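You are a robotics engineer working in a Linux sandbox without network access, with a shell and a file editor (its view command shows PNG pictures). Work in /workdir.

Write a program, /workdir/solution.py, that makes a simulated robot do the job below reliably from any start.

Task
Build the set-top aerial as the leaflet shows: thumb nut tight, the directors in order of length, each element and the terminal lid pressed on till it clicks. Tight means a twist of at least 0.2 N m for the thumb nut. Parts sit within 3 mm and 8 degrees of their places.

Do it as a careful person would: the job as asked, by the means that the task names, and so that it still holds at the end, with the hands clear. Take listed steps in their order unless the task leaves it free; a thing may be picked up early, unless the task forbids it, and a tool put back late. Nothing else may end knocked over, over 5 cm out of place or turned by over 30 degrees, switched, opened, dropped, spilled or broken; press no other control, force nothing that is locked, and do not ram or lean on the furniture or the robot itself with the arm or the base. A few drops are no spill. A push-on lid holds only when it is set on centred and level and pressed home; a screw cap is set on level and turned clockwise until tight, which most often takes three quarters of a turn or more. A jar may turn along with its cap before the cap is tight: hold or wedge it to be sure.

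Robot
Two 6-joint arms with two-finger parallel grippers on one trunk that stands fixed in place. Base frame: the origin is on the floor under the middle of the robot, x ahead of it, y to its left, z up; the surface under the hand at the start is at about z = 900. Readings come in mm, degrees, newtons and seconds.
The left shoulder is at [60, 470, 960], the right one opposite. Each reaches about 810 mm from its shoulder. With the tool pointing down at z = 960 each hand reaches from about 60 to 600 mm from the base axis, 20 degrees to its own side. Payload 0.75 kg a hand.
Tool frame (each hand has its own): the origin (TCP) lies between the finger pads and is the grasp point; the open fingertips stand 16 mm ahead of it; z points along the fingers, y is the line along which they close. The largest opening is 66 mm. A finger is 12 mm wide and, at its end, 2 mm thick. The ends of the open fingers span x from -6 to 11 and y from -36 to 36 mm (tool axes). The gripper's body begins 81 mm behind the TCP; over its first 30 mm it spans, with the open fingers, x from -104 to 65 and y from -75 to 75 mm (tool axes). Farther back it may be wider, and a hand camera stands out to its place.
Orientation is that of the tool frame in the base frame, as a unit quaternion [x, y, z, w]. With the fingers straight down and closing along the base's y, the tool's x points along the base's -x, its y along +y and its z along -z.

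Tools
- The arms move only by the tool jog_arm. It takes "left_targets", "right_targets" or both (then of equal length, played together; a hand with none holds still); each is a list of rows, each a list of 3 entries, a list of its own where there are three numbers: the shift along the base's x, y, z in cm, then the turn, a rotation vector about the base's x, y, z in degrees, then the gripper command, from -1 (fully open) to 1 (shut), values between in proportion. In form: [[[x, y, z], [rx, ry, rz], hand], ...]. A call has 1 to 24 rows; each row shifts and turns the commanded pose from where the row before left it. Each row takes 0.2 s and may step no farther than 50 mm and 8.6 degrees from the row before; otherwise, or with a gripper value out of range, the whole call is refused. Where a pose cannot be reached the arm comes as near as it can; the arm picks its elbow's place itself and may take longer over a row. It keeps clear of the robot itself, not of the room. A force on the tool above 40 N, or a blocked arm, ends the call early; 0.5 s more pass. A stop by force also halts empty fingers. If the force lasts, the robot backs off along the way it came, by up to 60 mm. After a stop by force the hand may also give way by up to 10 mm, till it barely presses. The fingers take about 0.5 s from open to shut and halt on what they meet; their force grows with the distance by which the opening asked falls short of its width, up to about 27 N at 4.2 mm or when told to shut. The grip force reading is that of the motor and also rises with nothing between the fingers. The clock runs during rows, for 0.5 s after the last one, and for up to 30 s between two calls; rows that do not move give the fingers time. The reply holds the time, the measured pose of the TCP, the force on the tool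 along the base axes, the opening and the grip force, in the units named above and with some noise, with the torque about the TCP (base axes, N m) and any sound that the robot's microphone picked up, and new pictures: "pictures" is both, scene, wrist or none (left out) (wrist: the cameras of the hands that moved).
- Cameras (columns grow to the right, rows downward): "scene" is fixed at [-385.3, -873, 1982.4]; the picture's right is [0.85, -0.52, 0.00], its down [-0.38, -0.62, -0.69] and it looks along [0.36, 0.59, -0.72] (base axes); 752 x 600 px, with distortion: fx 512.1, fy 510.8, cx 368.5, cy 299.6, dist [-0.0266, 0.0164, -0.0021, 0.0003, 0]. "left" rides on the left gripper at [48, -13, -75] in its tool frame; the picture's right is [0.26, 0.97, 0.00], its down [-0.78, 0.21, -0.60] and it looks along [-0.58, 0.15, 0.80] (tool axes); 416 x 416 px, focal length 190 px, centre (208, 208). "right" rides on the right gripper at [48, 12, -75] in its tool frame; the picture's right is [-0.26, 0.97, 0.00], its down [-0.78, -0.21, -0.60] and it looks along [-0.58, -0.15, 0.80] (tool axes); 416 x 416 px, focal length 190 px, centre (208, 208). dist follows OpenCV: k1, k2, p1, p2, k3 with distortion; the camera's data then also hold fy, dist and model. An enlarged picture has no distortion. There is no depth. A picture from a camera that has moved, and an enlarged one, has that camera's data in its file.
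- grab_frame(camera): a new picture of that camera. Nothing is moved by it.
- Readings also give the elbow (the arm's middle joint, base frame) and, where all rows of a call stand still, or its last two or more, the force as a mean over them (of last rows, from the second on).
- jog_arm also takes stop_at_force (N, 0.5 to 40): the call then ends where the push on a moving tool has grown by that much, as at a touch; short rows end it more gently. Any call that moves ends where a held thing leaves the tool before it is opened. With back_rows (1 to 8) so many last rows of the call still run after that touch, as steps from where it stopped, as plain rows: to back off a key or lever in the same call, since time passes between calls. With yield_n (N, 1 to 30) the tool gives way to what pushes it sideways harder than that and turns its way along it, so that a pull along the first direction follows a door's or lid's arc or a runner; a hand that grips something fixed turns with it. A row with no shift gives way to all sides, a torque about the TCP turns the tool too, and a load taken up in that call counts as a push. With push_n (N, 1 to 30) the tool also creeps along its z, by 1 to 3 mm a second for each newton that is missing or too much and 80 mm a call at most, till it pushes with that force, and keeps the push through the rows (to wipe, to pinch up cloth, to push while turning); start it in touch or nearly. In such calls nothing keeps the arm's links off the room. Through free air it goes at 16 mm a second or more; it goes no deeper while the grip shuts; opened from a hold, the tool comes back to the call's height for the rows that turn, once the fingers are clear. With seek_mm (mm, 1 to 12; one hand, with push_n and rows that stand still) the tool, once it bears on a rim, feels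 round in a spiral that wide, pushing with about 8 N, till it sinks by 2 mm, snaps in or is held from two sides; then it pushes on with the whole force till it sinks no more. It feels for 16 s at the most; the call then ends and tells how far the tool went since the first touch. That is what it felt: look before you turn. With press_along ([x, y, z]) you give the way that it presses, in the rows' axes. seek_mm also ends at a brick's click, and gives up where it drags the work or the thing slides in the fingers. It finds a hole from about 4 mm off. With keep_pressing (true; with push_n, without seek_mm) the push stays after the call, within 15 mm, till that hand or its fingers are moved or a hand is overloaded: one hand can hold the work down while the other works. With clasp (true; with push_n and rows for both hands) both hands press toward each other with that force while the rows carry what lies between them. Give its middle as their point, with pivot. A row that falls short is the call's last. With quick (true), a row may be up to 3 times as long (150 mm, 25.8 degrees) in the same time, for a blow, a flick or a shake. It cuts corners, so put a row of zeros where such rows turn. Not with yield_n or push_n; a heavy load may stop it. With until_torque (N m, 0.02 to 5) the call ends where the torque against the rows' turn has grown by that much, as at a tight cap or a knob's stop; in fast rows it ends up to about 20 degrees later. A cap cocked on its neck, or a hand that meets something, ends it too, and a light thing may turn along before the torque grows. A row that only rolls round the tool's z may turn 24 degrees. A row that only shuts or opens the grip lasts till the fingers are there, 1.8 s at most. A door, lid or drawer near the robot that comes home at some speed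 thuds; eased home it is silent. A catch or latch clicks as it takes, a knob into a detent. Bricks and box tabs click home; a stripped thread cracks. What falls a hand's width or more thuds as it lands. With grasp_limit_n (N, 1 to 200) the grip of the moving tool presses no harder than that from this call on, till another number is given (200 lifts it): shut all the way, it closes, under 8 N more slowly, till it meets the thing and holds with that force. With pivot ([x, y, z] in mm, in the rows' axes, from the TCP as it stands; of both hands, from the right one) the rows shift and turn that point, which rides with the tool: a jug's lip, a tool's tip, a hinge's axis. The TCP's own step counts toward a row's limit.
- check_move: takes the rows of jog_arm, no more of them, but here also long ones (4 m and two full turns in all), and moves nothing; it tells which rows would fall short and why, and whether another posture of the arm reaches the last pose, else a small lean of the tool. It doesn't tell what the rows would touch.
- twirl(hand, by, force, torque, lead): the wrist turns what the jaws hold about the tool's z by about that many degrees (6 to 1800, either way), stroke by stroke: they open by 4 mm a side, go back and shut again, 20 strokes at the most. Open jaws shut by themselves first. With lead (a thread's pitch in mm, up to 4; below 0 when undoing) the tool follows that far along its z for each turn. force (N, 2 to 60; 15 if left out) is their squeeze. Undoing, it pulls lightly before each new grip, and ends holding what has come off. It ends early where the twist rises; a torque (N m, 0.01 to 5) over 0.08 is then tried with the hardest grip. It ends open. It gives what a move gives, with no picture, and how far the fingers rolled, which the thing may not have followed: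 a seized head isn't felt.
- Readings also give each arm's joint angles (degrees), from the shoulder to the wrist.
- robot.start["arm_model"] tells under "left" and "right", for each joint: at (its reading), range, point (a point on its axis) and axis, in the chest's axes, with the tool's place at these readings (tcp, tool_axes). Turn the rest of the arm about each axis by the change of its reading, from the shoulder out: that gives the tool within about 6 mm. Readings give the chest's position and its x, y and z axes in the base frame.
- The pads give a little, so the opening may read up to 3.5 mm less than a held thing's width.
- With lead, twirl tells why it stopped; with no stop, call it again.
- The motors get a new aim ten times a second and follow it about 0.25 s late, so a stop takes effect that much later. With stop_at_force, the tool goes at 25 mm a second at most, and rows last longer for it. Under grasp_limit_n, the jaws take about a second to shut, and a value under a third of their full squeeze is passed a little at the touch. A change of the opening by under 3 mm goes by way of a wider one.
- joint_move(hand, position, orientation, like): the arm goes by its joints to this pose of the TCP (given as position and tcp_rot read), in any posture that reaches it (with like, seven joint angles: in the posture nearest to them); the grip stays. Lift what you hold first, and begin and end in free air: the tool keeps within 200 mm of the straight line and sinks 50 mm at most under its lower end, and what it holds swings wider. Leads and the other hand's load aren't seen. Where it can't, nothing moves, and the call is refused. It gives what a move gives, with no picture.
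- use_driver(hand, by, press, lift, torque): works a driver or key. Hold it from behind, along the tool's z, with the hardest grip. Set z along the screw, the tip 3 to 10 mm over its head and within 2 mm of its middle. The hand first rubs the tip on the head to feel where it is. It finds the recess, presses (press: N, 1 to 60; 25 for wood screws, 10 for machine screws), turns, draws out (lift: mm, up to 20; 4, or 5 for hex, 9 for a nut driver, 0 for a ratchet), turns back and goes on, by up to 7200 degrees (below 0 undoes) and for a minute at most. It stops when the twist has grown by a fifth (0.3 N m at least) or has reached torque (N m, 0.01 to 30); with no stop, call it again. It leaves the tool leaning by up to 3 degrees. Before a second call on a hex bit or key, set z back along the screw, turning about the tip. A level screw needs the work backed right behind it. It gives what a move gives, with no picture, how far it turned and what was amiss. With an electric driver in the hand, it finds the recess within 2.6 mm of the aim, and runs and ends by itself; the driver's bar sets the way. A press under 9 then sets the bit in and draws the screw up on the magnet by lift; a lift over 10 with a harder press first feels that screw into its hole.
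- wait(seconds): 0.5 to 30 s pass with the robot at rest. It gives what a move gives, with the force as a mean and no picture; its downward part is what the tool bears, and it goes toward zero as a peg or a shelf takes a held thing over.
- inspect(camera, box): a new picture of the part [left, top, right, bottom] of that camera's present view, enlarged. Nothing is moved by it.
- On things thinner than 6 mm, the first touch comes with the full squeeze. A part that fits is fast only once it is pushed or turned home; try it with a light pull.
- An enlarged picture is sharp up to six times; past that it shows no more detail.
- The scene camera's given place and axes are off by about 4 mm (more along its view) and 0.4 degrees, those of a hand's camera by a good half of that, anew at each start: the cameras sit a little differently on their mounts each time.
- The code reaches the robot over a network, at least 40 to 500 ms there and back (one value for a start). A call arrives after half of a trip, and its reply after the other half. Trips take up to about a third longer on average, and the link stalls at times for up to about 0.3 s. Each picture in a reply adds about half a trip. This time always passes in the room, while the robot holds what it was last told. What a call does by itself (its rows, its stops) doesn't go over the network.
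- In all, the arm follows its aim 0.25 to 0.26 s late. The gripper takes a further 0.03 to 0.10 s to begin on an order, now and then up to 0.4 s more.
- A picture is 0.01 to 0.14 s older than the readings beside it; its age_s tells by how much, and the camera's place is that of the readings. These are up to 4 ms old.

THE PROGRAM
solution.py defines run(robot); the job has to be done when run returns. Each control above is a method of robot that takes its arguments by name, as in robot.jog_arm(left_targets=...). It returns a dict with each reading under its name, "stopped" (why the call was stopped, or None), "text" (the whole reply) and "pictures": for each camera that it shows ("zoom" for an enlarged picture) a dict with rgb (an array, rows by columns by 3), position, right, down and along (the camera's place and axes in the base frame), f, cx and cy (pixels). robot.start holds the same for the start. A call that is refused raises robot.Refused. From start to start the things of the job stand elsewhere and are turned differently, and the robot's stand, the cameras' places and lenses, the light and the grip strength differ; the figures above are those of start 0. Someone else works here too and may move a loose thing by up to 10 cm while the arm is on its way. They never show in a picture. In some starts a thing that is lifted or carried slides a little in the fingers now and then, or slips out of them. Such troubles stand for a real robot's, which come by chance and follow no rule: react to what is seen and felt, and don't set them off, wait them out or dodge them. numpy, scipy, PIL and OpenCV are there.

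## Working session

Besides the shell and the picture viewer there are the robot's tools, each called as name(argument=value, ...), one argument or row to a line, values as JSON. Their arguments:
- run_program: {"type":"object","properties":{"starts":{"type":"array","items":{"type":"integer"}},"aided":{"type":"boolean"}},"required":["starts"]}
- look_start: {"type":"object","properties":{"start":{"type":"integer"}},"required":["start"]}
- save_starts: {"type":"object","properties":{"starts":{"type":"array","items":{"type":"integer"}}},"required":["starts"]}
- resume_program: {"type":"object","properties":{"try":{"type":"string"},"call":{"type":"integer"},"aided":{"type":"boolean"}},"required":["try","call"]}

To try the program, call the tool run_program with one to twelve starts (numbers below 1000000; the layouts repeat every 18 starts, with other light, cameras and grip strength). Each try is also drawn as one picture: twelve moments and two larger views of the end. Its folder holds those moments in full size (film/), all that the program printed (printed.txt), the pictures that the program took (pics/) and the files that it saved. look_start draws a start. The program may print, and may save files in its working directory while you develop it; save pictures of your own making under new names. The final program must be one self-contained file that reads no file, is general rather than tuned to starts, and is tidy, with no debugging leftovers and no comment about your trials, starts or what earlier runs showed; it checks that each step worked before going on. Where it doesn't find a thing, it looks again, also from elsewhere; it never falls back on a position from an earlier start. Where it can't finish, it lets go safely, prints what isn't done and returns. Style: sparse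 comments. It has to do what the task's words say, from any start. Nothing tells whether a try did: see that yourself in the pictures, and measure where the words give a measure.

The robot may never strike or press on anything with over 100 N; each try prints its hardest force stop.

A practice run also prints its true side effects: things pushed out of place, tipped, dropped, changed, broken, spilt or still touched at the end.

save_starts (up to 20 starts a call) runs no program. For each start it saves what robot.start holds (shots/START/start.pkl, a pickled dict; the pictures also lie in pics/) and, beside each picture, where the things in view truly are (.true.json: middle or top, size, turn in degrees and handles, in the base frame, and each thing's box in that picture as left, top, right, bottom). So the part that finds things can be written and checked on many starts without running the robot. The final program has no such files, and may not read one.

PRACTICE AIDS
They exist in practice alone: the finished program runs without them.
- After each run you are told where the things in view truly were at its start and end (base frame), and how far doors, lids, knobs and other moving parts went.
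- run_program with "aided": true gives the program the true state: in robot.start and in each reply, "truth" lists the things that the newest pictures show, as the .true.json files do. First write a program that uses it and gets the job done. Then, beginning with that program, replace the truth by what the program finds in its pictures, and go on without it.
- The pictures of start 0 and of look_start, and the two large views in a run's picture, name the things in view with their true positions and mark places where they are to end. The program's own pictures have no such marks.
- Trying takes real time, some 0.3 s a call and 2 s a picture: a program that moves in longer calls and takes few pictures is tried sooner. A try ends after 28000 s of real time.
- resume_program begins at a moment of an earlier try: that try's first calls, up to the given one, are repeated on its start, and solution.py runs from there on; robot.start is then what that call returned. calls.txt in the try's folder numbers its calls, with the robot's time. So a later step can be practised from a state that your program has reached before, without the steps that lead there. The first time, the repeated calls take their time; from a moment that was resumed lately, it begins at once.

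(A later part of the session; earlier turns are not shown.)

```bash
cd /workdir && cat src/b_arm.py src/e_parts.py src/f_fit.py
```

```text
JOINT_LOW = np.array([-100, -70, 30, -120, 12, -168])
JOINT_HIGH = np.array([100, 66, 165, 120, 120, 168])
SOFTNESS = np.array([1.33, 0.216, 0.252, 5.7, 1.55, 5.5])  # degrees per N m
FULL_OPENING = 66.0
SLACK = 16.0  # how much wider than a part the fingers open


class Trouble(Exception):
    """A step did not go as it should."""


class NoWay(Trouble):
    """The arms cannot do a step as things stand."""


class NoGrasp(NoWay):
    """No grasp leads from where a part lies to where it is wanted."""


class Lost(Trouble):
    """A part is nowhere on the table."""


SETBACKS = Trouble, ValueError, IndexError  # the last two arise where a search is left with nothing to choose from


def fingers_down(yaw=0.0, pitch=0.0, roll=0.0):
    return spin(2, yaw) @ spin(1, 180 + np.asarray(pitch)) @ spin(0, roll)


class Arm:
    """One arm. Poses are true ones: the readings corrected by the calibration."""

    def __init__(self, rig, name):
        self.rig, self.name, self.side = rig, name, 1 if name == "left" else -1
        start = rig.state
        model = start["arm_model"][name]
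        chest = np.round(start["chest position"])
        self.shoulder = chest + model["point"][1]
        tool = pose(chest + model["tcp"], Rotation.from_matrix(np.transpose(model["tool_axes"])).as_matrix())
        picture = start["pictures"][name]
        self.given_mount = inv(tool) @ camera_pose(picture)
        self.f, self.centre = picture["f"], np.array([picture["cx"], picture["cy"]])
        self.errors = np.zeros(17)      # joint offsets, the camera's shift and turn, the shoulder's shift and tilt
        self.slack = np.zeros(6)        # where each joint lies in its friction band, -1 to 1
        self.read_motors()
        self.command = self.lead(self.q, self.slack)
        self.opening = FULL_OPENING
        self.held, self.taken, self.held_width = None, None, 0.0
        self.table_tone = np.zeros(3, np.float32)

    @property
    def base(self):
        return pose(self.shoulder + self.errors[12:15]) @ spin(0, self.errors[15]) @ spin(1, self.errors[16])

    def fk(self, q):
        return forward(q, self.base, self.side)[2]

    def ik(self, T):
        return inverse(T, self.base, self.side)

    def reading(self, key):
        return np.array(self.rig.state[f"{self.name}_{key}"], float)

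    def read_motors(self):
        read = pose(self.reading("position"), Rotation.from_quat(self.reading("tcp_rot")).as_matrix())
        self.motors = inverse(read, pose(self.shoulder), self.side)

    @property
    def q(self):
        return self.motors + self.errors[:6]

    @property
    def tool(self):
        return self.fk(self.q)

    @property
    def mount(self):
        return pose(self.errors[6:9], rot(self.errors[9:12])) @ self.given_mount

    @property
    def width(self):
        return float(self.reading("width"))

    def margin(self, T):
        """Degrees left to the nearest joint limit; negative out of reach."""
        q = self.ik(T) - self.errors[:6]
        return np.minimum(q - JOINT_LOW, JOINT_HIGH - q).min(-1)

    def lead(self, q, slack):
        """The command that holds the joints at these angles against their sag and friction."""
        reach = norm(forward(q, np.eye(4), self.side)[1][:2, 3]) / 1000
        sag, band = (0, 0.3 - 2.8 * reach, -0.52, 0, 0, 0), (0.15, 0.08 + 1.5 * reach, 0.38, 0.12, 0.17, 0.1)
        return forward(q - self.errors[:6] + sag + np.multiply(band, slack), pose(self.shoulder), self.side)[2]

    def give(self, force, point=None):
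        """How far the joints yield when the tool exerts a force at a point."""
        local = np.zeros(3) if point is None else apply(inv(self.tool), point)
        levers = np.degrees(apply(self.fk(self.q + 0.01 * np.eye(6)), local) - apply(self.tool, local)) / 10
        return SOFTNESS * (levers @ force)

    def rows_to(self, command):
        step, self.command = offset(command, self.command), command
        n = int(max(norm(step[:3]) / 49, norm(step[3:]) / 8.5)) + 1
        return [[list(step[:3] / 10 / n), list(step[3:] / n), 1 - 2 * self.opening / FULL_OPENING]] * n

    def rows(self, path):
        rows = []
        for before, q in zip([self.q, *path], path):
            self.slack = np.clip(self.slack + (q - before) / 0.04, -1, 1)
            rows += self.rows_to(self.lead(q, self.slack))
        return rows

    def push(self, force, point=None, trim=0.0):
        """Bear on what the tool touches with about this force; with none, go slack."""
        give, start = self.give(np.array(force, float), point), self.command
        self.slack = np.clip(give / 0.3, -1, 1)
        way = offset(self.lead(self.q + give + trim, self.slack), start)
        rows = [row for share in (1 / 3, 2 / 3, 1) for row in self.rows_to(nudged(start, share * way))]
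        return self.rig.play({self: rows}, free=False)

    def line(self, goal, step=40.0, turn=6.0):
        """Joint angles along the straight way to a pose, as far as the arm reaches."""
        way = offset(goal, self.tool)
        n = int(max(norm(way[:3]) / step, norm(way[3:]) / turn)) + 1
        return self.along(nudged(self.tool, way * np.arange(1, n + 1)[:, None] / n))

    def along(self, tools):
        reached = self.margin(tools) > -15
        return self.ik(tools[reached]) if reached.any() else [self.q]

    def arc(self, start, goal, step=32.0, turn=5.6):
        """Joint angles from one set to another, with a soft beginning and end."""
        probe = self.fk(np.linspace(start, goal, 13))
        way = offset(probe[1:], probe[:-1])
        share = np.linspace(0, 1, int(max(norm(way[:, :3]).sum() / step, norm(way[:, 3:]).sum() / turn)) + 4)[1:]
        return start + np.outer(share ** 2 * (3 - 2 * share), goal - start)

    def follow(self, path, **options):
        return self.rig.play({self: self.rows(path)}, **options)

    def settle(self, goal, tolerance=1.0, step=12.0):
        """Goes straight to a pose through free air, correcting till it is there."""
        for attempt in range(3):
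            self.follow(self.line(goal, step))
            error = norm(offset(self.tool, goal)[:3] * (1, 1, 0.6))
            if error < tolerance:
                return
            if attempt and error > 7:
                raise Trouble(f"the {self.name} hand is held up")

    def roll(self, turn, **options):
        """Turns the tool clockwise about its own axis."""
        return self.rig.play({self: self.rows_to(self.command @ spin(2, turn))}, free=False, **options)

    def set_opening(self, opening):
        self.opening = min(opening, FULL_OPENING)
        self.rig.play({self: self.rows_to(self.command) * 2}, free=False)

    def take(self, body, local):
        if body.holder:
            body.holder.held = None
        body.local, body.holder = local, self
        self.held, self.taken, self.held_width = body, local, self.width

    def forget_load(self):
        if self.held:
            self.held.local, self.held.holder, self.held = self.held.pose, None, None

    def let_go(self):
        self.forget_load()
        self.set_opening(self.width + SLACK)

    def back_off(self, distance=35.0):
        self.follow(self.line(self.tool @ shift(z=-distance), 10))


def camera_pose(picture):
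    axes = np.stack([picture["right"], picture["down"], picture["along"]], 1)
    return pose(picture["position"], Rotation.from_matrix(axes).as_matrix())


class Rig:
    """The link to the robot, with its latest readings."""

    def __init__(self, robot):
        self.robot, self.state = robot, dict(robot.start)
        self.arms = [Arm(self, "left"), Arm(self, "right")]
        self.snapped = self.popped = False  # whether a part was heard to click on, or to pop off, lately
        self.clicks = 0                     # how many parts have clicked and not popped off

    def other(self, arm):
        return self.arms[1 - self.arms.index(arm)]

    def call(self, control, **arguments):
        try:
            reply = getattr(self.robot, control)(**arguments)
        except self.robot.Refused as refusal:
            raise Trouble(f"a call was refused ({refusal})") from refusal
        self.state.update(reply)
        heard = str(reply.get("heard"))
        self.snapped |= "snap" in heard
        self.popped |= "pop" in heard
        self.clicks += heard.count("snap") - heard.count("pop")
        for arm in self.arms if "left_position" in reply else ():
            arm.read_motors()
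        for arm in self.arms:
            if arm.held and arm.width < 0.45 * arm.held_width:
                name = arm.held.name
                arm.forget_load()
                raise Trouble(f"the {name} slipped out of the fingers")
        return reply

    def play(self, rows, free=True, **options):
        count = max(len(r) for r in rows.values())
        rows = {arm: r + [[[0, 0, 0], [0, 0, 0], r[-1][2]]] * (count - len(r)) for arm, r in rows.items()}
        done = False
        try:
            for i in range(0, count, 24):
                reply = self.call("jog_arm", **{f"{a.name}_targets": r[i:i + 24] for a, r in rows.items()}, **options)
                if reply["stopped"]:
                    break
            done = not reply["stopped"]
        finally:
            for arm in rows if free or not done else ():
                arm.command = arm.lead(arm.q, arm.slack)
        return reply


# ---------------------------------------------------------------- the parts

STUD_HOLE = -50.0
DIRECTORS = {"red": 188, "orange": 179, "yellow": 170, "green": 161, "blue": 152, "purple": 143, "white": 134}
HOLES = dict(zip(["reflector", "dipole", *DIRECTORS], (-210, -148, -92, -8, 36, 80, 124, 168, 211)))
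SEATS = {  # in the leaflet's order: what each part goes on, and where
    "mast": ("foot", shift(z=12)), "boom": ("mast", shift(-STUD_HOLE, 0, 94.7)), "nut": ("mast", shift(z=109.7)),
    **{name: ("boom", shift(HOLES[name], 0, 15)) for name in ("reflector", "dipole")}, "lid": ("dipole", shift(z=22)),
    **{name: ("boom", shift(HOLES[name], 0, 15)) for name in DIRECTORS}}


def layout(site):
    """Where every part ends if the foot stands at the site(s)."""
    poses = {"foot": site}
    for name, (host, seat) in SEATS.items():
        poses[name] = poses[host] @ seat
    return poses


def alike(name, where):
    """The poses in which a part looks and fits the same."""
    return where[..., None, :, :] @ spin(2, np.arange(0, 360, {"boom": 360, "nut": 30}.get(name, 180)))


def cheeks(paint, length=18, root=0.0, tip=-7.5):
    section = [(7.9, root), (11.9, root), (11.9, tip), (9.6, tip), (7.9, tip + 0.22 * (root - tip))]
    return [(paint, np.array([(x * length / 2, s * y, z) for x in (-1, 1) for y, z in section]), 0) for s in (-1, 1)]


def element(paint, height, solids, rods, rims=()):
    saddle = [(paint, block(18, 23.8, (0, height)), 1), *cheeks(paint)]
    return Shape(saddle + solids, [(paint, (0, 0, -9), (0, 0, 1), 2.25), *rods], rims)


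def part_shapes():
    plate = np.array([p + (i * 98.4, j * 30.4, 0) for i in (-1, 1) for j in (-1, 1) for p in ring(31, 16, 2, 11.8)
                      if min(p[0] * i, p[1] * j) > -0.1])
    bend = np.array([(11 * np.cos(t), 101.5 + 11 * np.sin(t), 8.2) for t in np.linspace(0, np.pi, 5)])
    loop = np.r_[bend, bend * (-1, -1, 1)]
    shapes = {
        "foot": Shape([("slate", plate, 0), ("black", block(37.9, 31.8, (11.8, 46)), 0)],
                      rims=[frame(25.5, 19.6, 46)], step=4),
        "mast": Shape([("tube", block(19.6, 13.6, (0, 89)), 0), ("black", block(39.7, 23.8, (88, 94.7)), 0),
                       *cheeks("black", 39.7, 94.7, 103)], [("metal", (0, 0, 94), (0, 0, 126), 3)]),
        "boom": Shape([("metal", block(449, 15, (0, 15)), 0), ("red", block((-231.7, -224.5), 15, (0, 15)), 0),
                       ("black", block((224.5, 231.7), 15, (0, 15)), 0)],
                      rims=[frame(9, 9, 15, STUD_HOLE)] + [frame(7.8, 7.8, 15, x) for x in HOLES.values()], step=4),
        "nut": Shape([("brass", ring(12.85, 12, 5.3, 15), 0), ("brass", ring(7.5, 12, 0, 6), 0)],
                     rims=[ring(3.5, 12, 15)], step=2),
        "reflector": element("black", 14, [("black", block(11.8, 17.6, (2, 70)), 1)],
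                             [("metal", (0, -130, z), (0, 130, z), 3) for z in (7.3, 35.5, 63)]),
        "dipole": element("white", 6, [("white", block(32, 42, (4.6, 22)), 0)],
                          [("metal", a, b, 2.5) for a, b in zip(loop, np.roll(loop, 1, 0))], [frame(27.5, 37.4, 22)]),
        "lid": Shape([("grey", block(33.8, 43.8, (0, 10)), 1.5), ("grey", block(27, 36.5, (-6, 1)), 0)]),
        "director board": Shape([("wood", block(250, 200, (0, 8)), 0), ("wood", block(244, 14, (8, 24)), 0)],
                                rims=[frame(6, 6, 24, 36 * i) for i in range(-3, 4)], step=4.5),
        "fittings board": Shape([("wood", block(200, 280, (0, 8)), 0), ("wood", block((0, 98), 14, (8, 24)), 0),
                                 ("wood", block((-83, -37), (55, 95), (8, 30)), 0)],
                                rims=[frame(21, 15, 30, -60) + 75 * EY], step=4.5),
    }
    for paint, length in DIRECTORS.items():
        shapes[paint] = element(paint, 14, [], [("metal", (0, -length / 2, 7), (0, length / 2, 7), 2.5)])
    return shapes


# ---------------------------------------------------------------- fitting shapes to pictures

class Body:
    """A shape at a pose: in the room, or in the tool frame of the arm that holds it."""

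    def __init__(self, name, shape, where=None, holder=None):
        self.name, self.shape, self.local, self.holder = name, shape, where, holder
        self.support, self.traces, self.score = 0.0, [], 0.0

    def adopt(self, guess):
        self.local = levelled(guess.local, guess.local[2, 3]) if self.name == "foot" else guess.local
        self.support, self.traces = guess.support, guess.traces

    @property
    def pose(self):
        return self.holder.tool @ self.local if self.holder else self.local

    @property
    def middle(self):
        return apply(self.pose, (self.shape.low + self.shape.high) / 2)

    def carrier(self, view):
        return view.tools[self.holder] if self.holder else np.eye(4)

    def pose_in(self, view):
        return self.carrier(view) @ self.local

    def at(self, where):
        return Body(self.name, self.shape, where, self.holder)


@functools.cache
def hand_shape(opening):
    solids = [*both_fingers(FINGER, opening), block(56, 150, (-110, -81)), block(60, 60, (-230, -81)),
              block((-104, 0), 50, (-150, -90)), block((25, 65), 44, (-105, -72))]
    return Shape([("black", corners, 0) for corners in solids], step=25)


def sharpest(views, point, count):
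    showing = [v for v in views if v.depth(point) > 40 and v.sees(v.project(point), 8)]
    return sorted(showing, key=lambda v: norm(point - v.eye) / v.f)[:count]


def in_sight(view, points, bodies):
    """Indices of the points that lie in the picture with no body and no hand before them."""
    index = np.nonzero(view.sees(view.project(points)) & (view.depth(points) > 25))[0]
    other = view.arm.rig.other(view.arm)
    for body in [*bodies, Body("hand", hand_shape(round(view.widths[other])), np.eye(4), other)]:
        back, shape = inv(body.pose_in(view)), body.shape
        local, eye = apply(back, points[index]), apply(back, view.eye)
        cuts = (np.stack([shape.low, shape.high])[:, None] - local) / (eye - local + 1e-9)
        hidden = np.maximum(cuts.min(0).max(1), 0) < np.minimum(cuts.max(0).min(1), 1)
        if hidden.any():
            hidden[hidden] = shape.hides(local[hidden], eye)
            index = index[~hidden]
    return index


class Trace:
    """A body's edges in one view, each with the contrast peaks found across it."""

    STEPS = np.arange(-12, 13)

    def __init__(self, body, view, bodies, reach, slide, most=260):
        self.body, self.view, self.slide, where = body, view, slide, body.pose_in(view)
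        points, along, weight = body.shape.outline(apply(inv(where), view.eye))
        points += np.outer(0.4 * body.shape.edges[4] * (weight == ROD), where[2, :3])  # rods mirror the table below
        index = np.nonzero((weight > 0) & view.sees(view.project(apply(where, points))))[0]
        index = index[::len(index) // most + 1]
        self.index = index = index[in_sight(view, apply(where, points[index]), bodies)]
        self.points, self.weight = points[index], weight[index]
        world = apply(where, self.points)
        self.uv, self.scale = view.project(world), view.depth(world) / view.f
        if not len(index):
            return
        tangent = unit(view.project(world + along[index] @ where[:3, :3].T) - self.uv)
        self.normal, self.uv = tangent[:, ::-1] * (-1, 1), self.uv + slide / self.scale[:, None]
        pixel = np.median(self.scale)
        self.stride = stride = max(reach / pixel / 10, 0.5)
        across = self.uv[:, None] + self.normal[:, None] * self.STEPS[:, None] * stride
        rod, paint = self.weight == ROD, body.shape.edges[5][index, None]
        flank = np.where(rod, 1.45 * body.shape.edges[4][index], 1.0) / self.scale
        flank = (np.hypot(flank, 1.2)[:, None] * self.normal)[:, None]
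        before, after = view.tone(across[:, 1:-1] - flank, stride), view.tone(across[:, 1:-1] + flank, stride)
        strip = sum(view.tone(across + k * tangent[:, None] * max(stride, 1), stride) for k in (-0.6, 0.6)) / 2
        response = contrast(strip[:, 2:], strip[:, :-2]) / min(stride, 1)
        inside, outside = likeness(before, paint), likeness(after, paint)
        fitting = np.where(self.weight[:, None] == CONTOUR, 0.25 + 0.75 * inside - 0.2 * outside * (1 + inside),
                           0.3 + 0.7 * np.maximum(inside, outside))
        if rod.any():
            before, core, after = (view.tone(across[rod, 1:-1] + k * flank[rod], 1 / pixel) for k in (-1, 0, 1))
            response[rod] = np.maximum(contrast(core, (before + after) / 2) - 0.4 * contrast(before, after), 0)
            fitting[rod] = 0.15 + 0.85 * likeness(core, paint[rod])
        left, middle, right = response[:, :-2], response[:, 1:-1], response[:, 2:]
        peak = (middle > left) & (middle >= right)
        self.places = (self.STEPS[2:-2] + peak * 0.5 * (left - right) / (left + right - 2 * middle - 1e-9)) * stride
        self.strength = peak * middle ** 2.2 / (middle ** 2 + 0.045 ** 2) * fitting[:, 1:-1]

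    def votes(self, slides):
        """How much contrast the edges would lie on for each of these slides of the view."""
        profile = ndimage.convolve1d(np.minimum(self.strength, 0.6), (0.25, 0.75, 1, 0.75, 0.25))
        profile = np.pad(profile, ((0, 0), (1, 1)))
        steps = np.clip(np.round(slides @ self.normal.T / (self.scale * self.stride)), -11, 11).astype(int)
        return profile[np.arange(len(profile)), steps + 11] @ self.weight

    def errors(self, tolerance):
        """Distances in mm to the likeliest peaks, their weights, and how they change with pose and slide."""
        view, carrier, where = self.view, self.body.carrier(self.view), self.body.pose_in(self.view)
        world = apply(where, self.points)
        uv = view.project(world)
        moved = np.sum((uv - self.uv + self.slide / self.scale[:, None]) * self.normal, 1)
        gaps = (self.places - moved[:, None]) * self.scale[:, None]
        width = np.hypot(tolerance, 0.6 * self.scale)
        merit = self.strength / (1 + (gaps / width[:, None]) ** 2) ** 2
        best = np.arange(len(gaps)), merit.argmax(1)
        inward = -np.sum(self.normal * (uv - view.centre), 1) / view.f
        pull = np.c_[self.normal, inward] @ view.pose[:3, :3].T
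        change = np.c_[pull @ carrier[:3, :3], np.radians(np.cross(world - where[:3, 3], pull)) @ carrier[:3, :3]]
        self.support = np.minimum(merit[best] / 0.6, 1)
        return gaps[best], self.weight * self.support / (2 * width) ** 2, np.c_[change, self.normal]


def support(traces, play=4.0):
    """The share of the edges that the pictures bear out; a view that had to slide far counts for little."""
    borne_out = sum(t.support @ t.weight / (1 + (norm(t.slide) / play) ** 4) for t in traces)
    return borne_out / (sum(t.weight.sum() for t in traces) + 5)


SEARCH = np.array([point for point in itertools.product(np.linspace(-1, 1, 21), repeat=2) if norm(point) < 1.01])


def fit(subjects, views, others=(), reaches=(6, 3, 1.5), leeway=(10, 10, 10, 10, 10, 10), search=False):
    """Moves the subjects onto the edges in the views. Each view may slide a little as a whole."""
    bodies = [body.at(body.local) for body in subjects]
    first, count, holder = [b.local for b in bodies], 6 * len(bodies), bodies[0].holder
    slides = np.zeros((len(views), 2))
    play = np.repeat([0.15 if view.arm is holder else 0.7 for view in views], 2)
    stiffness = np.r_[np.resize(np.array(leeway, float), count), play] ** -2
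    for stage, reach in enumerate(reaches):
        traces = {(i, j): Trace(body, view, [*bodies, *others], reach, slides[j])
                  for i, body in enumerate(bodies) for j, view in enumerate(views)}
        traces = {key: trace for key, trace in traces.items() if len(trace.points) > 5}
        searching = search and not stage
        for (_, j), trace in traces.items() if searching else ():
            slides[j] = reach * SEARCH[np.argmax((trace.votes(reach * SEARCH) + 0.1) * (1 - 0.15 * norm(SEARCH)))]
        for share in (0.25, 0.2, 0.15, 0.12) if searching else (0.6, 0.45, 0.3, 0.2):
            drift = np.r_[np.concatenate([offset(b.local, f) for b, f in zip(bodies, first)]), slides.ravel()]
            H, g = np.diag(stiffness), -stiffness * drift
            for (i, j), trace in traces.items():
                gap, weight, change = trace.errors(reach * share)
                k = np.r_[6 * i:6 * i + 6, count + 2 * j:count + 2 * j + 2]
                H[np.ix_(k, k)] += change.T @ (change * weight[:, None])
                g[k] += change.T @ (gap * weight)
            step = np.linalg.solve(H, g)
            slides += step[count:].reshape(-1, 2)
            for i, body in enumerate(bodies):
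                body.local = nudged(body.local, step[6 * i:6 * i + 6])
    for i, body in enumerate(subjects):
        body.local, body.traces = bodies[i].local, [trace for key, trace in traces.items() if key[0] == i]
        body.support = support(body.traces)


def refit(body, starts, views, others, leeway, doubt):
    """The best fit from several starts; doubt tells how much support a pose forfeits by being unlikely."""
    def merit(guess):
        return guess.support - doubt(guess.local)

    tries = []
    for start, reach in itertools.product(starts, (3.5, 9)):
        tries.append(body.at(start))
        fit(tries[-1:], views, others, (reach, 2.5), leeway, search=reach > 5)
    tries = sorted(tries, key=merit)[-4:]
    for guess in tries:
        fit([guess], views, others, (3, 1.5, 1.2), leeway)
    return max(tries, key=merit)
```

```bash
cd /workdir && cat dev/drive.py dev/t.py dev/un.py dev/use dev/ed.py
```

```text
"""development wrapper: logging, truth comparison, checkpoints"""
import os; os.environ['OMP_NUM_THREADS']=os.environ['OPENBLAS_NUM_THREADS']='1'
import sys,time,pickle,traceback,resource,json
from core import *
import core
from rec import Rec
cv2.setNumThreads(1)
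np.set_printoptions(precision=1,suppress=True,linewidth=200)
NM={'aerial foot':'foot','thumb nut':'nut','terminal lid':'lid','lid':'cap'}; LEN={v:k for k,v in DIRECTORS.items()}
def tname(t): return LEN.get(int(max(t['size'])),'?') if t['name']=='director' else NM.get(t['name'],t['name'])
def ps(T): return 'None' if T is None else f'({T[0,3]:.1f} {T[1,3]:.1f} {T[2,3]:.1f} y{heading(T[:3,0]):.0f} t{angle(T[:3,2],EZ):.1f})'
def short(a):
    if isinstance(a,(Body,Arm)): return a.name
    if isinstance(a,np.ndarray): return ps(a) if a.shape==(4,4) else str(a) if a.size<7 else f'<{a.shape}>'
    if isinstance(a,View): return f'v{getattr(a,"n","")}'
    if isinstance(a,(list,tuple)): return '['+' '.join(map(short,a[:5]))+']'
    if isinstance(a,float): return f'{a:.2f}'
    return getattr(a,'__name__',str(a))[:30]
LOGGED='survey locate examine grip close_on feel hand_over meeting fetch carry put_down move_aside withdraw persist choose_site clear slide set_foot track review find_aerial watch line_up lower press insert press_again twist twist_home tighten rest'.split()
def state(b):
    return dict(arms=[{k:(getattr(a,k) if k!='held' else a.held and a.held.name) for k in('errors','slack','command','opening','held','taken','held_width','table_tone')} for a in b.arms],
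      bodies={n:(x.local,x.support) for n,x in b.bodies.items()},room=b.room,fitted=[x.name for x in b.fitted],tight=b.tight,clicks=b.clicks,cal=b.calibration and (b.calibration.expected,b.calibration.certainty))
def restore(b,s):
    for n,(l,su) in s['bodies'].items(): b.bodies[n].local,b.bodies[n].support=l,su
    for a,d in zip(b.arms,s['arms']):
        a.__dict__.update(d); a.errors=np.r_[a.errors,0,0][:17]
        if a.held: a.held=b.bodies[a.held]; a.held.holder=a; a.taken=d.get('taken',a.held.local)
    c=b.calibration=Calibration.__new__(Calibration); c.arms=b.arms; c.expected,c.certainty=s.get('cal') or (c.errors,25*np.diag(c.SPREAD**-2))
    b.room,b.tight,b.clicks=s['room'],s['tight'],s.get('clicks',sum(n in CLICKING for n in s['fitted'])); b.fitted=[b.bodies[n] for n in s['fitted']]
def instrument(cls,P,truth=lambda b:'',ck=None,names=LOGGED,case=None):
    depth=[0]
    def wrap(name):
        f=getattr(cls,name)
        def g(self,*a,**k):
            quiet=name in('feel','track','twist','rest','meeting','watch'); t=time.process_time()
            if name=='persist' and depth[0]==0 and ck: ck(self,'_'.join(map(short,a)))
            head=' '*depth[0]+name+' '+' '.join(map(short,a))
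            if not quiet: P('>'+head)
            if case and name in('feel','track','examine','locate','grip'): case(self,name,a)
            depth[0]+=1
            try: r=f(self,*a,**k)
            except Trouble as e: P('!'+head,'::',e); raise
            finally: depth[0]-=1
            b=next((x for x in a if isinstance(x,Body)),None); t=time.process_time()-t
            info=f'{ps(b.pose)} s{b.support:.2f} {truth(b)}' if b is not None and b.local is not None and name in('feel','track','examine','watch','lower','press','grip','put_down','insert') else ''
            if info or r is not None or t>2 or quiet: P('<'+head,'->',short(r) if r is not None else '',info,f'{t:.0f}s'*(t>2))
            if name=='survey':
                for b in self.bodies.values(): P('  =',b.name,ps(b.local),f'{b.support:.2f}',truth(b))
            return r
        g.__name__=name; setattr(cls,name,g)
    for n in names:
        if hasattr(cls,n): wrap(n)
LIMIT=4000
def drive(robot,resume=None,until=None):
    if resume and ' ' in resume:
        resume=min(resume.split(),key=lambda f:sum(norm(np.subtract(pickle.load(open(f,'rb'))['last'][k],robot.start[k])) for k in('left_position','right_position')))
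    s=pickle.load(open(resume,'rb')) if resume else None
    r=Rec(robot,s['n'] if s else 0,s and s['last']); known={}
    if s: r.start={**s['start'],**{k:v for k,v in r.last.items() if k not in('pictures','arm_model')}}
    first=s['start'] if s else dict(robot.start); pickle.dump(first,open('start.pkl','wb'))
    def truth(b):
        if b.name not in known or b.local is None: return ''
        t,n=known[b.name]; c=np.array([*t['centre'][:2],np.mean(t['foot_top_z'])])
        return f"[true{'' if n==r.n else ' old'} d{b.middle-c} y{t['yaw']:.0f} t{t['tilt']:.1f}]"
    call=Rig.call
    def logged(self,c,**k):
        try: return call(self,c,**k)
        finally:
            for t in self.state.pop('truth',None) or (): known[tname(t)]=t,r.n
    Rig.call=logged
    init=View.__init__
    def vinit(self,arm,p): init(self,arm,p); self.n=p.get('call')
    View.__init__=vinit
    class Stop(Exception): pass
    def ck(b,label):
        if label.startswith(('mend','rest','<','locate')): return
        pickle.dump({**state(b),'n':r.n,'last':{k:v for k,v in r.last.items() if k!='pictures'},'start':first},open(f'ck_{r.n}_{label}.pkl','wb'))
        r.P(f'== {label} call {r.n} time {b.state["time"]:.0f} real {time.time()-r.t0:.0f} cpu {time.process_time():.0f}')
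        if until and label.endswith(until): raise Stop
    cases=open('cases.pkl','wb')
    def case(b,name,a):
        pickle.dump((r.n,name,[x.name if hasattr(x,'name') else [v.n for v in x] if isinstance(x,list) else x for x in a],{**state(b),'room':None},{k:v for k,v in r.last.items() if k not in('pictures','arm_model','text')},dict(known)),cases); cases.flush()
        if time.time()-r.t0>LIMIT: print('CUT'); raise Stop
    instrument(Builder,r.P,truth,ck,case=case)
    if s:
        Builder.survey=lambda self:(restore(self,s),[setattr(x,'support',max(x.support,.5)) for x in self.bodies.values()])
        if 'set_foot' not in resume: Builder.set_foot=lambda self:'tighten' in resume and self.tighten()
    said=[]; core.print=lambda t:(r.P('PRINT',t),said.append(t))
    try: core.run(r)
    except Stop: pass
    except Exception: r.P(traceback.format_exc()); print(traceback.format_exc()[-900:])
    print(len(said),'prints:',' | '.join(t.replace('Trying again: ','') for t in list(dict.fromkeys(said))[-4:])[-300:])
    print(f'calls {r.n} real {time.time()-r.t0:.0f} cpu {time.process_time():.0f} mem {resource.getrusage(0).ru_maxrss>>10}')
from un import *
def S(c): return [(ps(g.pose),round(float(g.support),2),round(float(g.score),2)) for g in c]
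ims=[]
if '1' in sys.argv:
  b=unaided('032_start1807'); B=b.bodies
  put(b,'foot',(373,-102,923),80); put(b,'mast',(373,-102,975),80); put(b,'boom',(382,-51,1012),80); put(b,'lid',(413,-333,908),-121); put(b,'dipole',(379,-396,923),36)
  V={v.n:v for v in uviews(b,300,490)}; nut=B['nut']
  for wide,close in(((319,321,323,327),(329,332)),((334,335,339,341),(343,346)),((348,352,354,356),(358,361)),((428,430,433),(435,437))):
    W=[V[n] for n in wide]; C=[V[n] for n in close]; t=time.time()
    c=b.candidates(nut,W,np.array([400,-270,915.]),230); print(S(c[:2]),round(time.time()-t))
    g=polished(c[0],C,b.others(nut)); print('  ',S([g]))
  b=unaided('032_start1808'); B=b.bodies; d=np.array([1,6,0])
  put(b,'foot',d+(459,-239,923),93); put(b,'mast',d+(459,-240,975),93); put(b,'boom',d+(457,-191,1017),92); put(b,'nut',d+(459,-241,1031),0); put(b,'reflector',d+(465,-402,1050),92)
  V={v.n:v for v in uviews(b,540,690)}; x=B['dipole']; N=list(V)
  for hi in(563,575,587,597):
    W=[V[n] for n in N if n<=hi][-16:]; t=time.time(); print(hi,S(b.candidates(x,W,np.array([470,-380,915.]),230)[:2]),round(time.time()-t))
else:
  b=unaided('032_start1811'); B=b.bodies
  put(b,'foot',(421,-117,923),86); put(b,'mast',(421,-117,975),86); put(b,'red',(390,-504,911),-108); put(b,'yellow',(343,297,911),144)
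  V={v.n:v for v in uviews(b,247,310)}; x=B['boom']; N=list(V)
  for hi in(258,267,276,287,299,310):
    W=[V[n] for n in N if n<=hi][-16:]; t=time.time(); print(hi,S(b.candidates(x,W,0,230)[:2]),round(time.time()-t))
  b=unaided('032_start1802'); B=b.bodies
  put(b,'foot',(370.5,78,923),-85); put(b,'mast',(370.5,78,975),-85); put(b,'red',(591,279,911),-124);put(b,'white',(344,542,911),176)
  V={v.n:v for v in uviews(b,290,335)}; x=B['boom']; N=list(V)
  for hi in(297,301,312,323,334):
    W=[V[n] for n in N if n<=hi][-16:]; t=time.time(); c=b.candidates(x,W,0,230); print(hi,S(c[:2]),round(time.time()-t)); ims+=[draw(v,c[:1],k=1) for v in W[-4:]]
  show([cv2.resize(i,(300,300)) for i in ims],4)
"""offline access to an unaided run's pictures"""
from off import *
import json,os,drive
from drive import ps
def uviews(b,lo,hi):
    out=[]
    for x in sorted(glob.glob(b.run+'/pics/*.png'),key=lambda x:int(os.path.basename(x).split('_')[0])):
        n=int(os.path.basename(x).split('_')[0])
        if not 0<n<=hi: continue
        d=json.load(open(x[:-3]+'json'))
        if 'zoom' in x:
            ms=[a.margin(camera_pose(d)@inv(a.given_mount)) for a in b.arms]
            arm=b.arms[int(np.argmax(ms))]; amb=min(ms)>-3
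            if amb: arm=b.arms[getattr(b,'sides',{}).get(n,int(d['position'][1]<0))]
        else: arm,amb=b.arms['right' in x],False
        arm.motors=inverse(camera_pose(d)@inv(arm.given_mount),pose(arm.shoulder),arm.side)
        if n<lo: continue
        d['rgb']=cv2.imread(x)[...,::-1].copy(); v=View(arm,d); v.n=n; v.amb=amb; out.append(v)
    return out
def unaided(run):
    run=sorted(glob.glob(f'/workdir/runs/{run}'))[0]; b=Builder(Fake(pickle.load(open('/workdir/shots/%s/start.pkl'%run.split('start')[-1],'rb')))); b.run=run
    if not os.path.exists(run+'/sv.pkl'):
        b.sweep=lambda:uviews(b,0,50)[:26]; b.survey(); pickle.dump(drive.state(b),open(run+'/sv.pkl','wb'))
    drive.restore(b,pickle.load(open(run+'/sv.pkl','rb'))); return b
def put(b,name,mid,yaw):
    x=b.bodies[name]; x.local=pose(mid)@spin(2,yaw)@pose(-(x.shape.low+x.shape.high)/2)
if __name__=='__main__':
    for r in sys.argv[1:]:
        b=unaided(r); print(r,[(n,ps(x.pose),round(x.support,2)) for n,x in b.bodies.items() if n in('foot','boom','nut','dipole')])
#!/bin/sh
# use [checkpoint|-] [until]
cd /workdir; python dev/build.py
R=None; [ -n "$1" ] && [ "$1" != - ] && R="'$(echo $(realpath $1))'"
U=None; [ -n "$2" ] && U="'$2'"
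cat > solution.py <<X
import sys; sys.path.insert(0,'/workdir/dev')
from drive import drive
def run(robot): drive(robot,$R,$U)
X
import glob
def sub(a,b,n=1):
    hits=[f for f in glob.glob('/workdir/src/*.py') if a in open(f).read()]
    assert len(hits)==1,(len(hits),a[:70])
    s=open(hits[0]).read(); assert n==0 or s.count(a)==n,(s.count(a),a[:70]); open(hits[0],'w').write(s.replace(a,b))
def cut(a,z,b):
    """replace from a up to (not including) z"""
    hits=[f for f in glob.glob('/workdir/src/*.py') if a in open(f).read()]
    assert len(hits)==1,(len(hits),a[:70])
    s=open(hits[0]).read(); assert s.count(a)==1,a; i=s.index(a); j=len(s) if z is None else s.index(z,i+1); open(hits[0],'w').write(s[:i]+b+s[j:])
```

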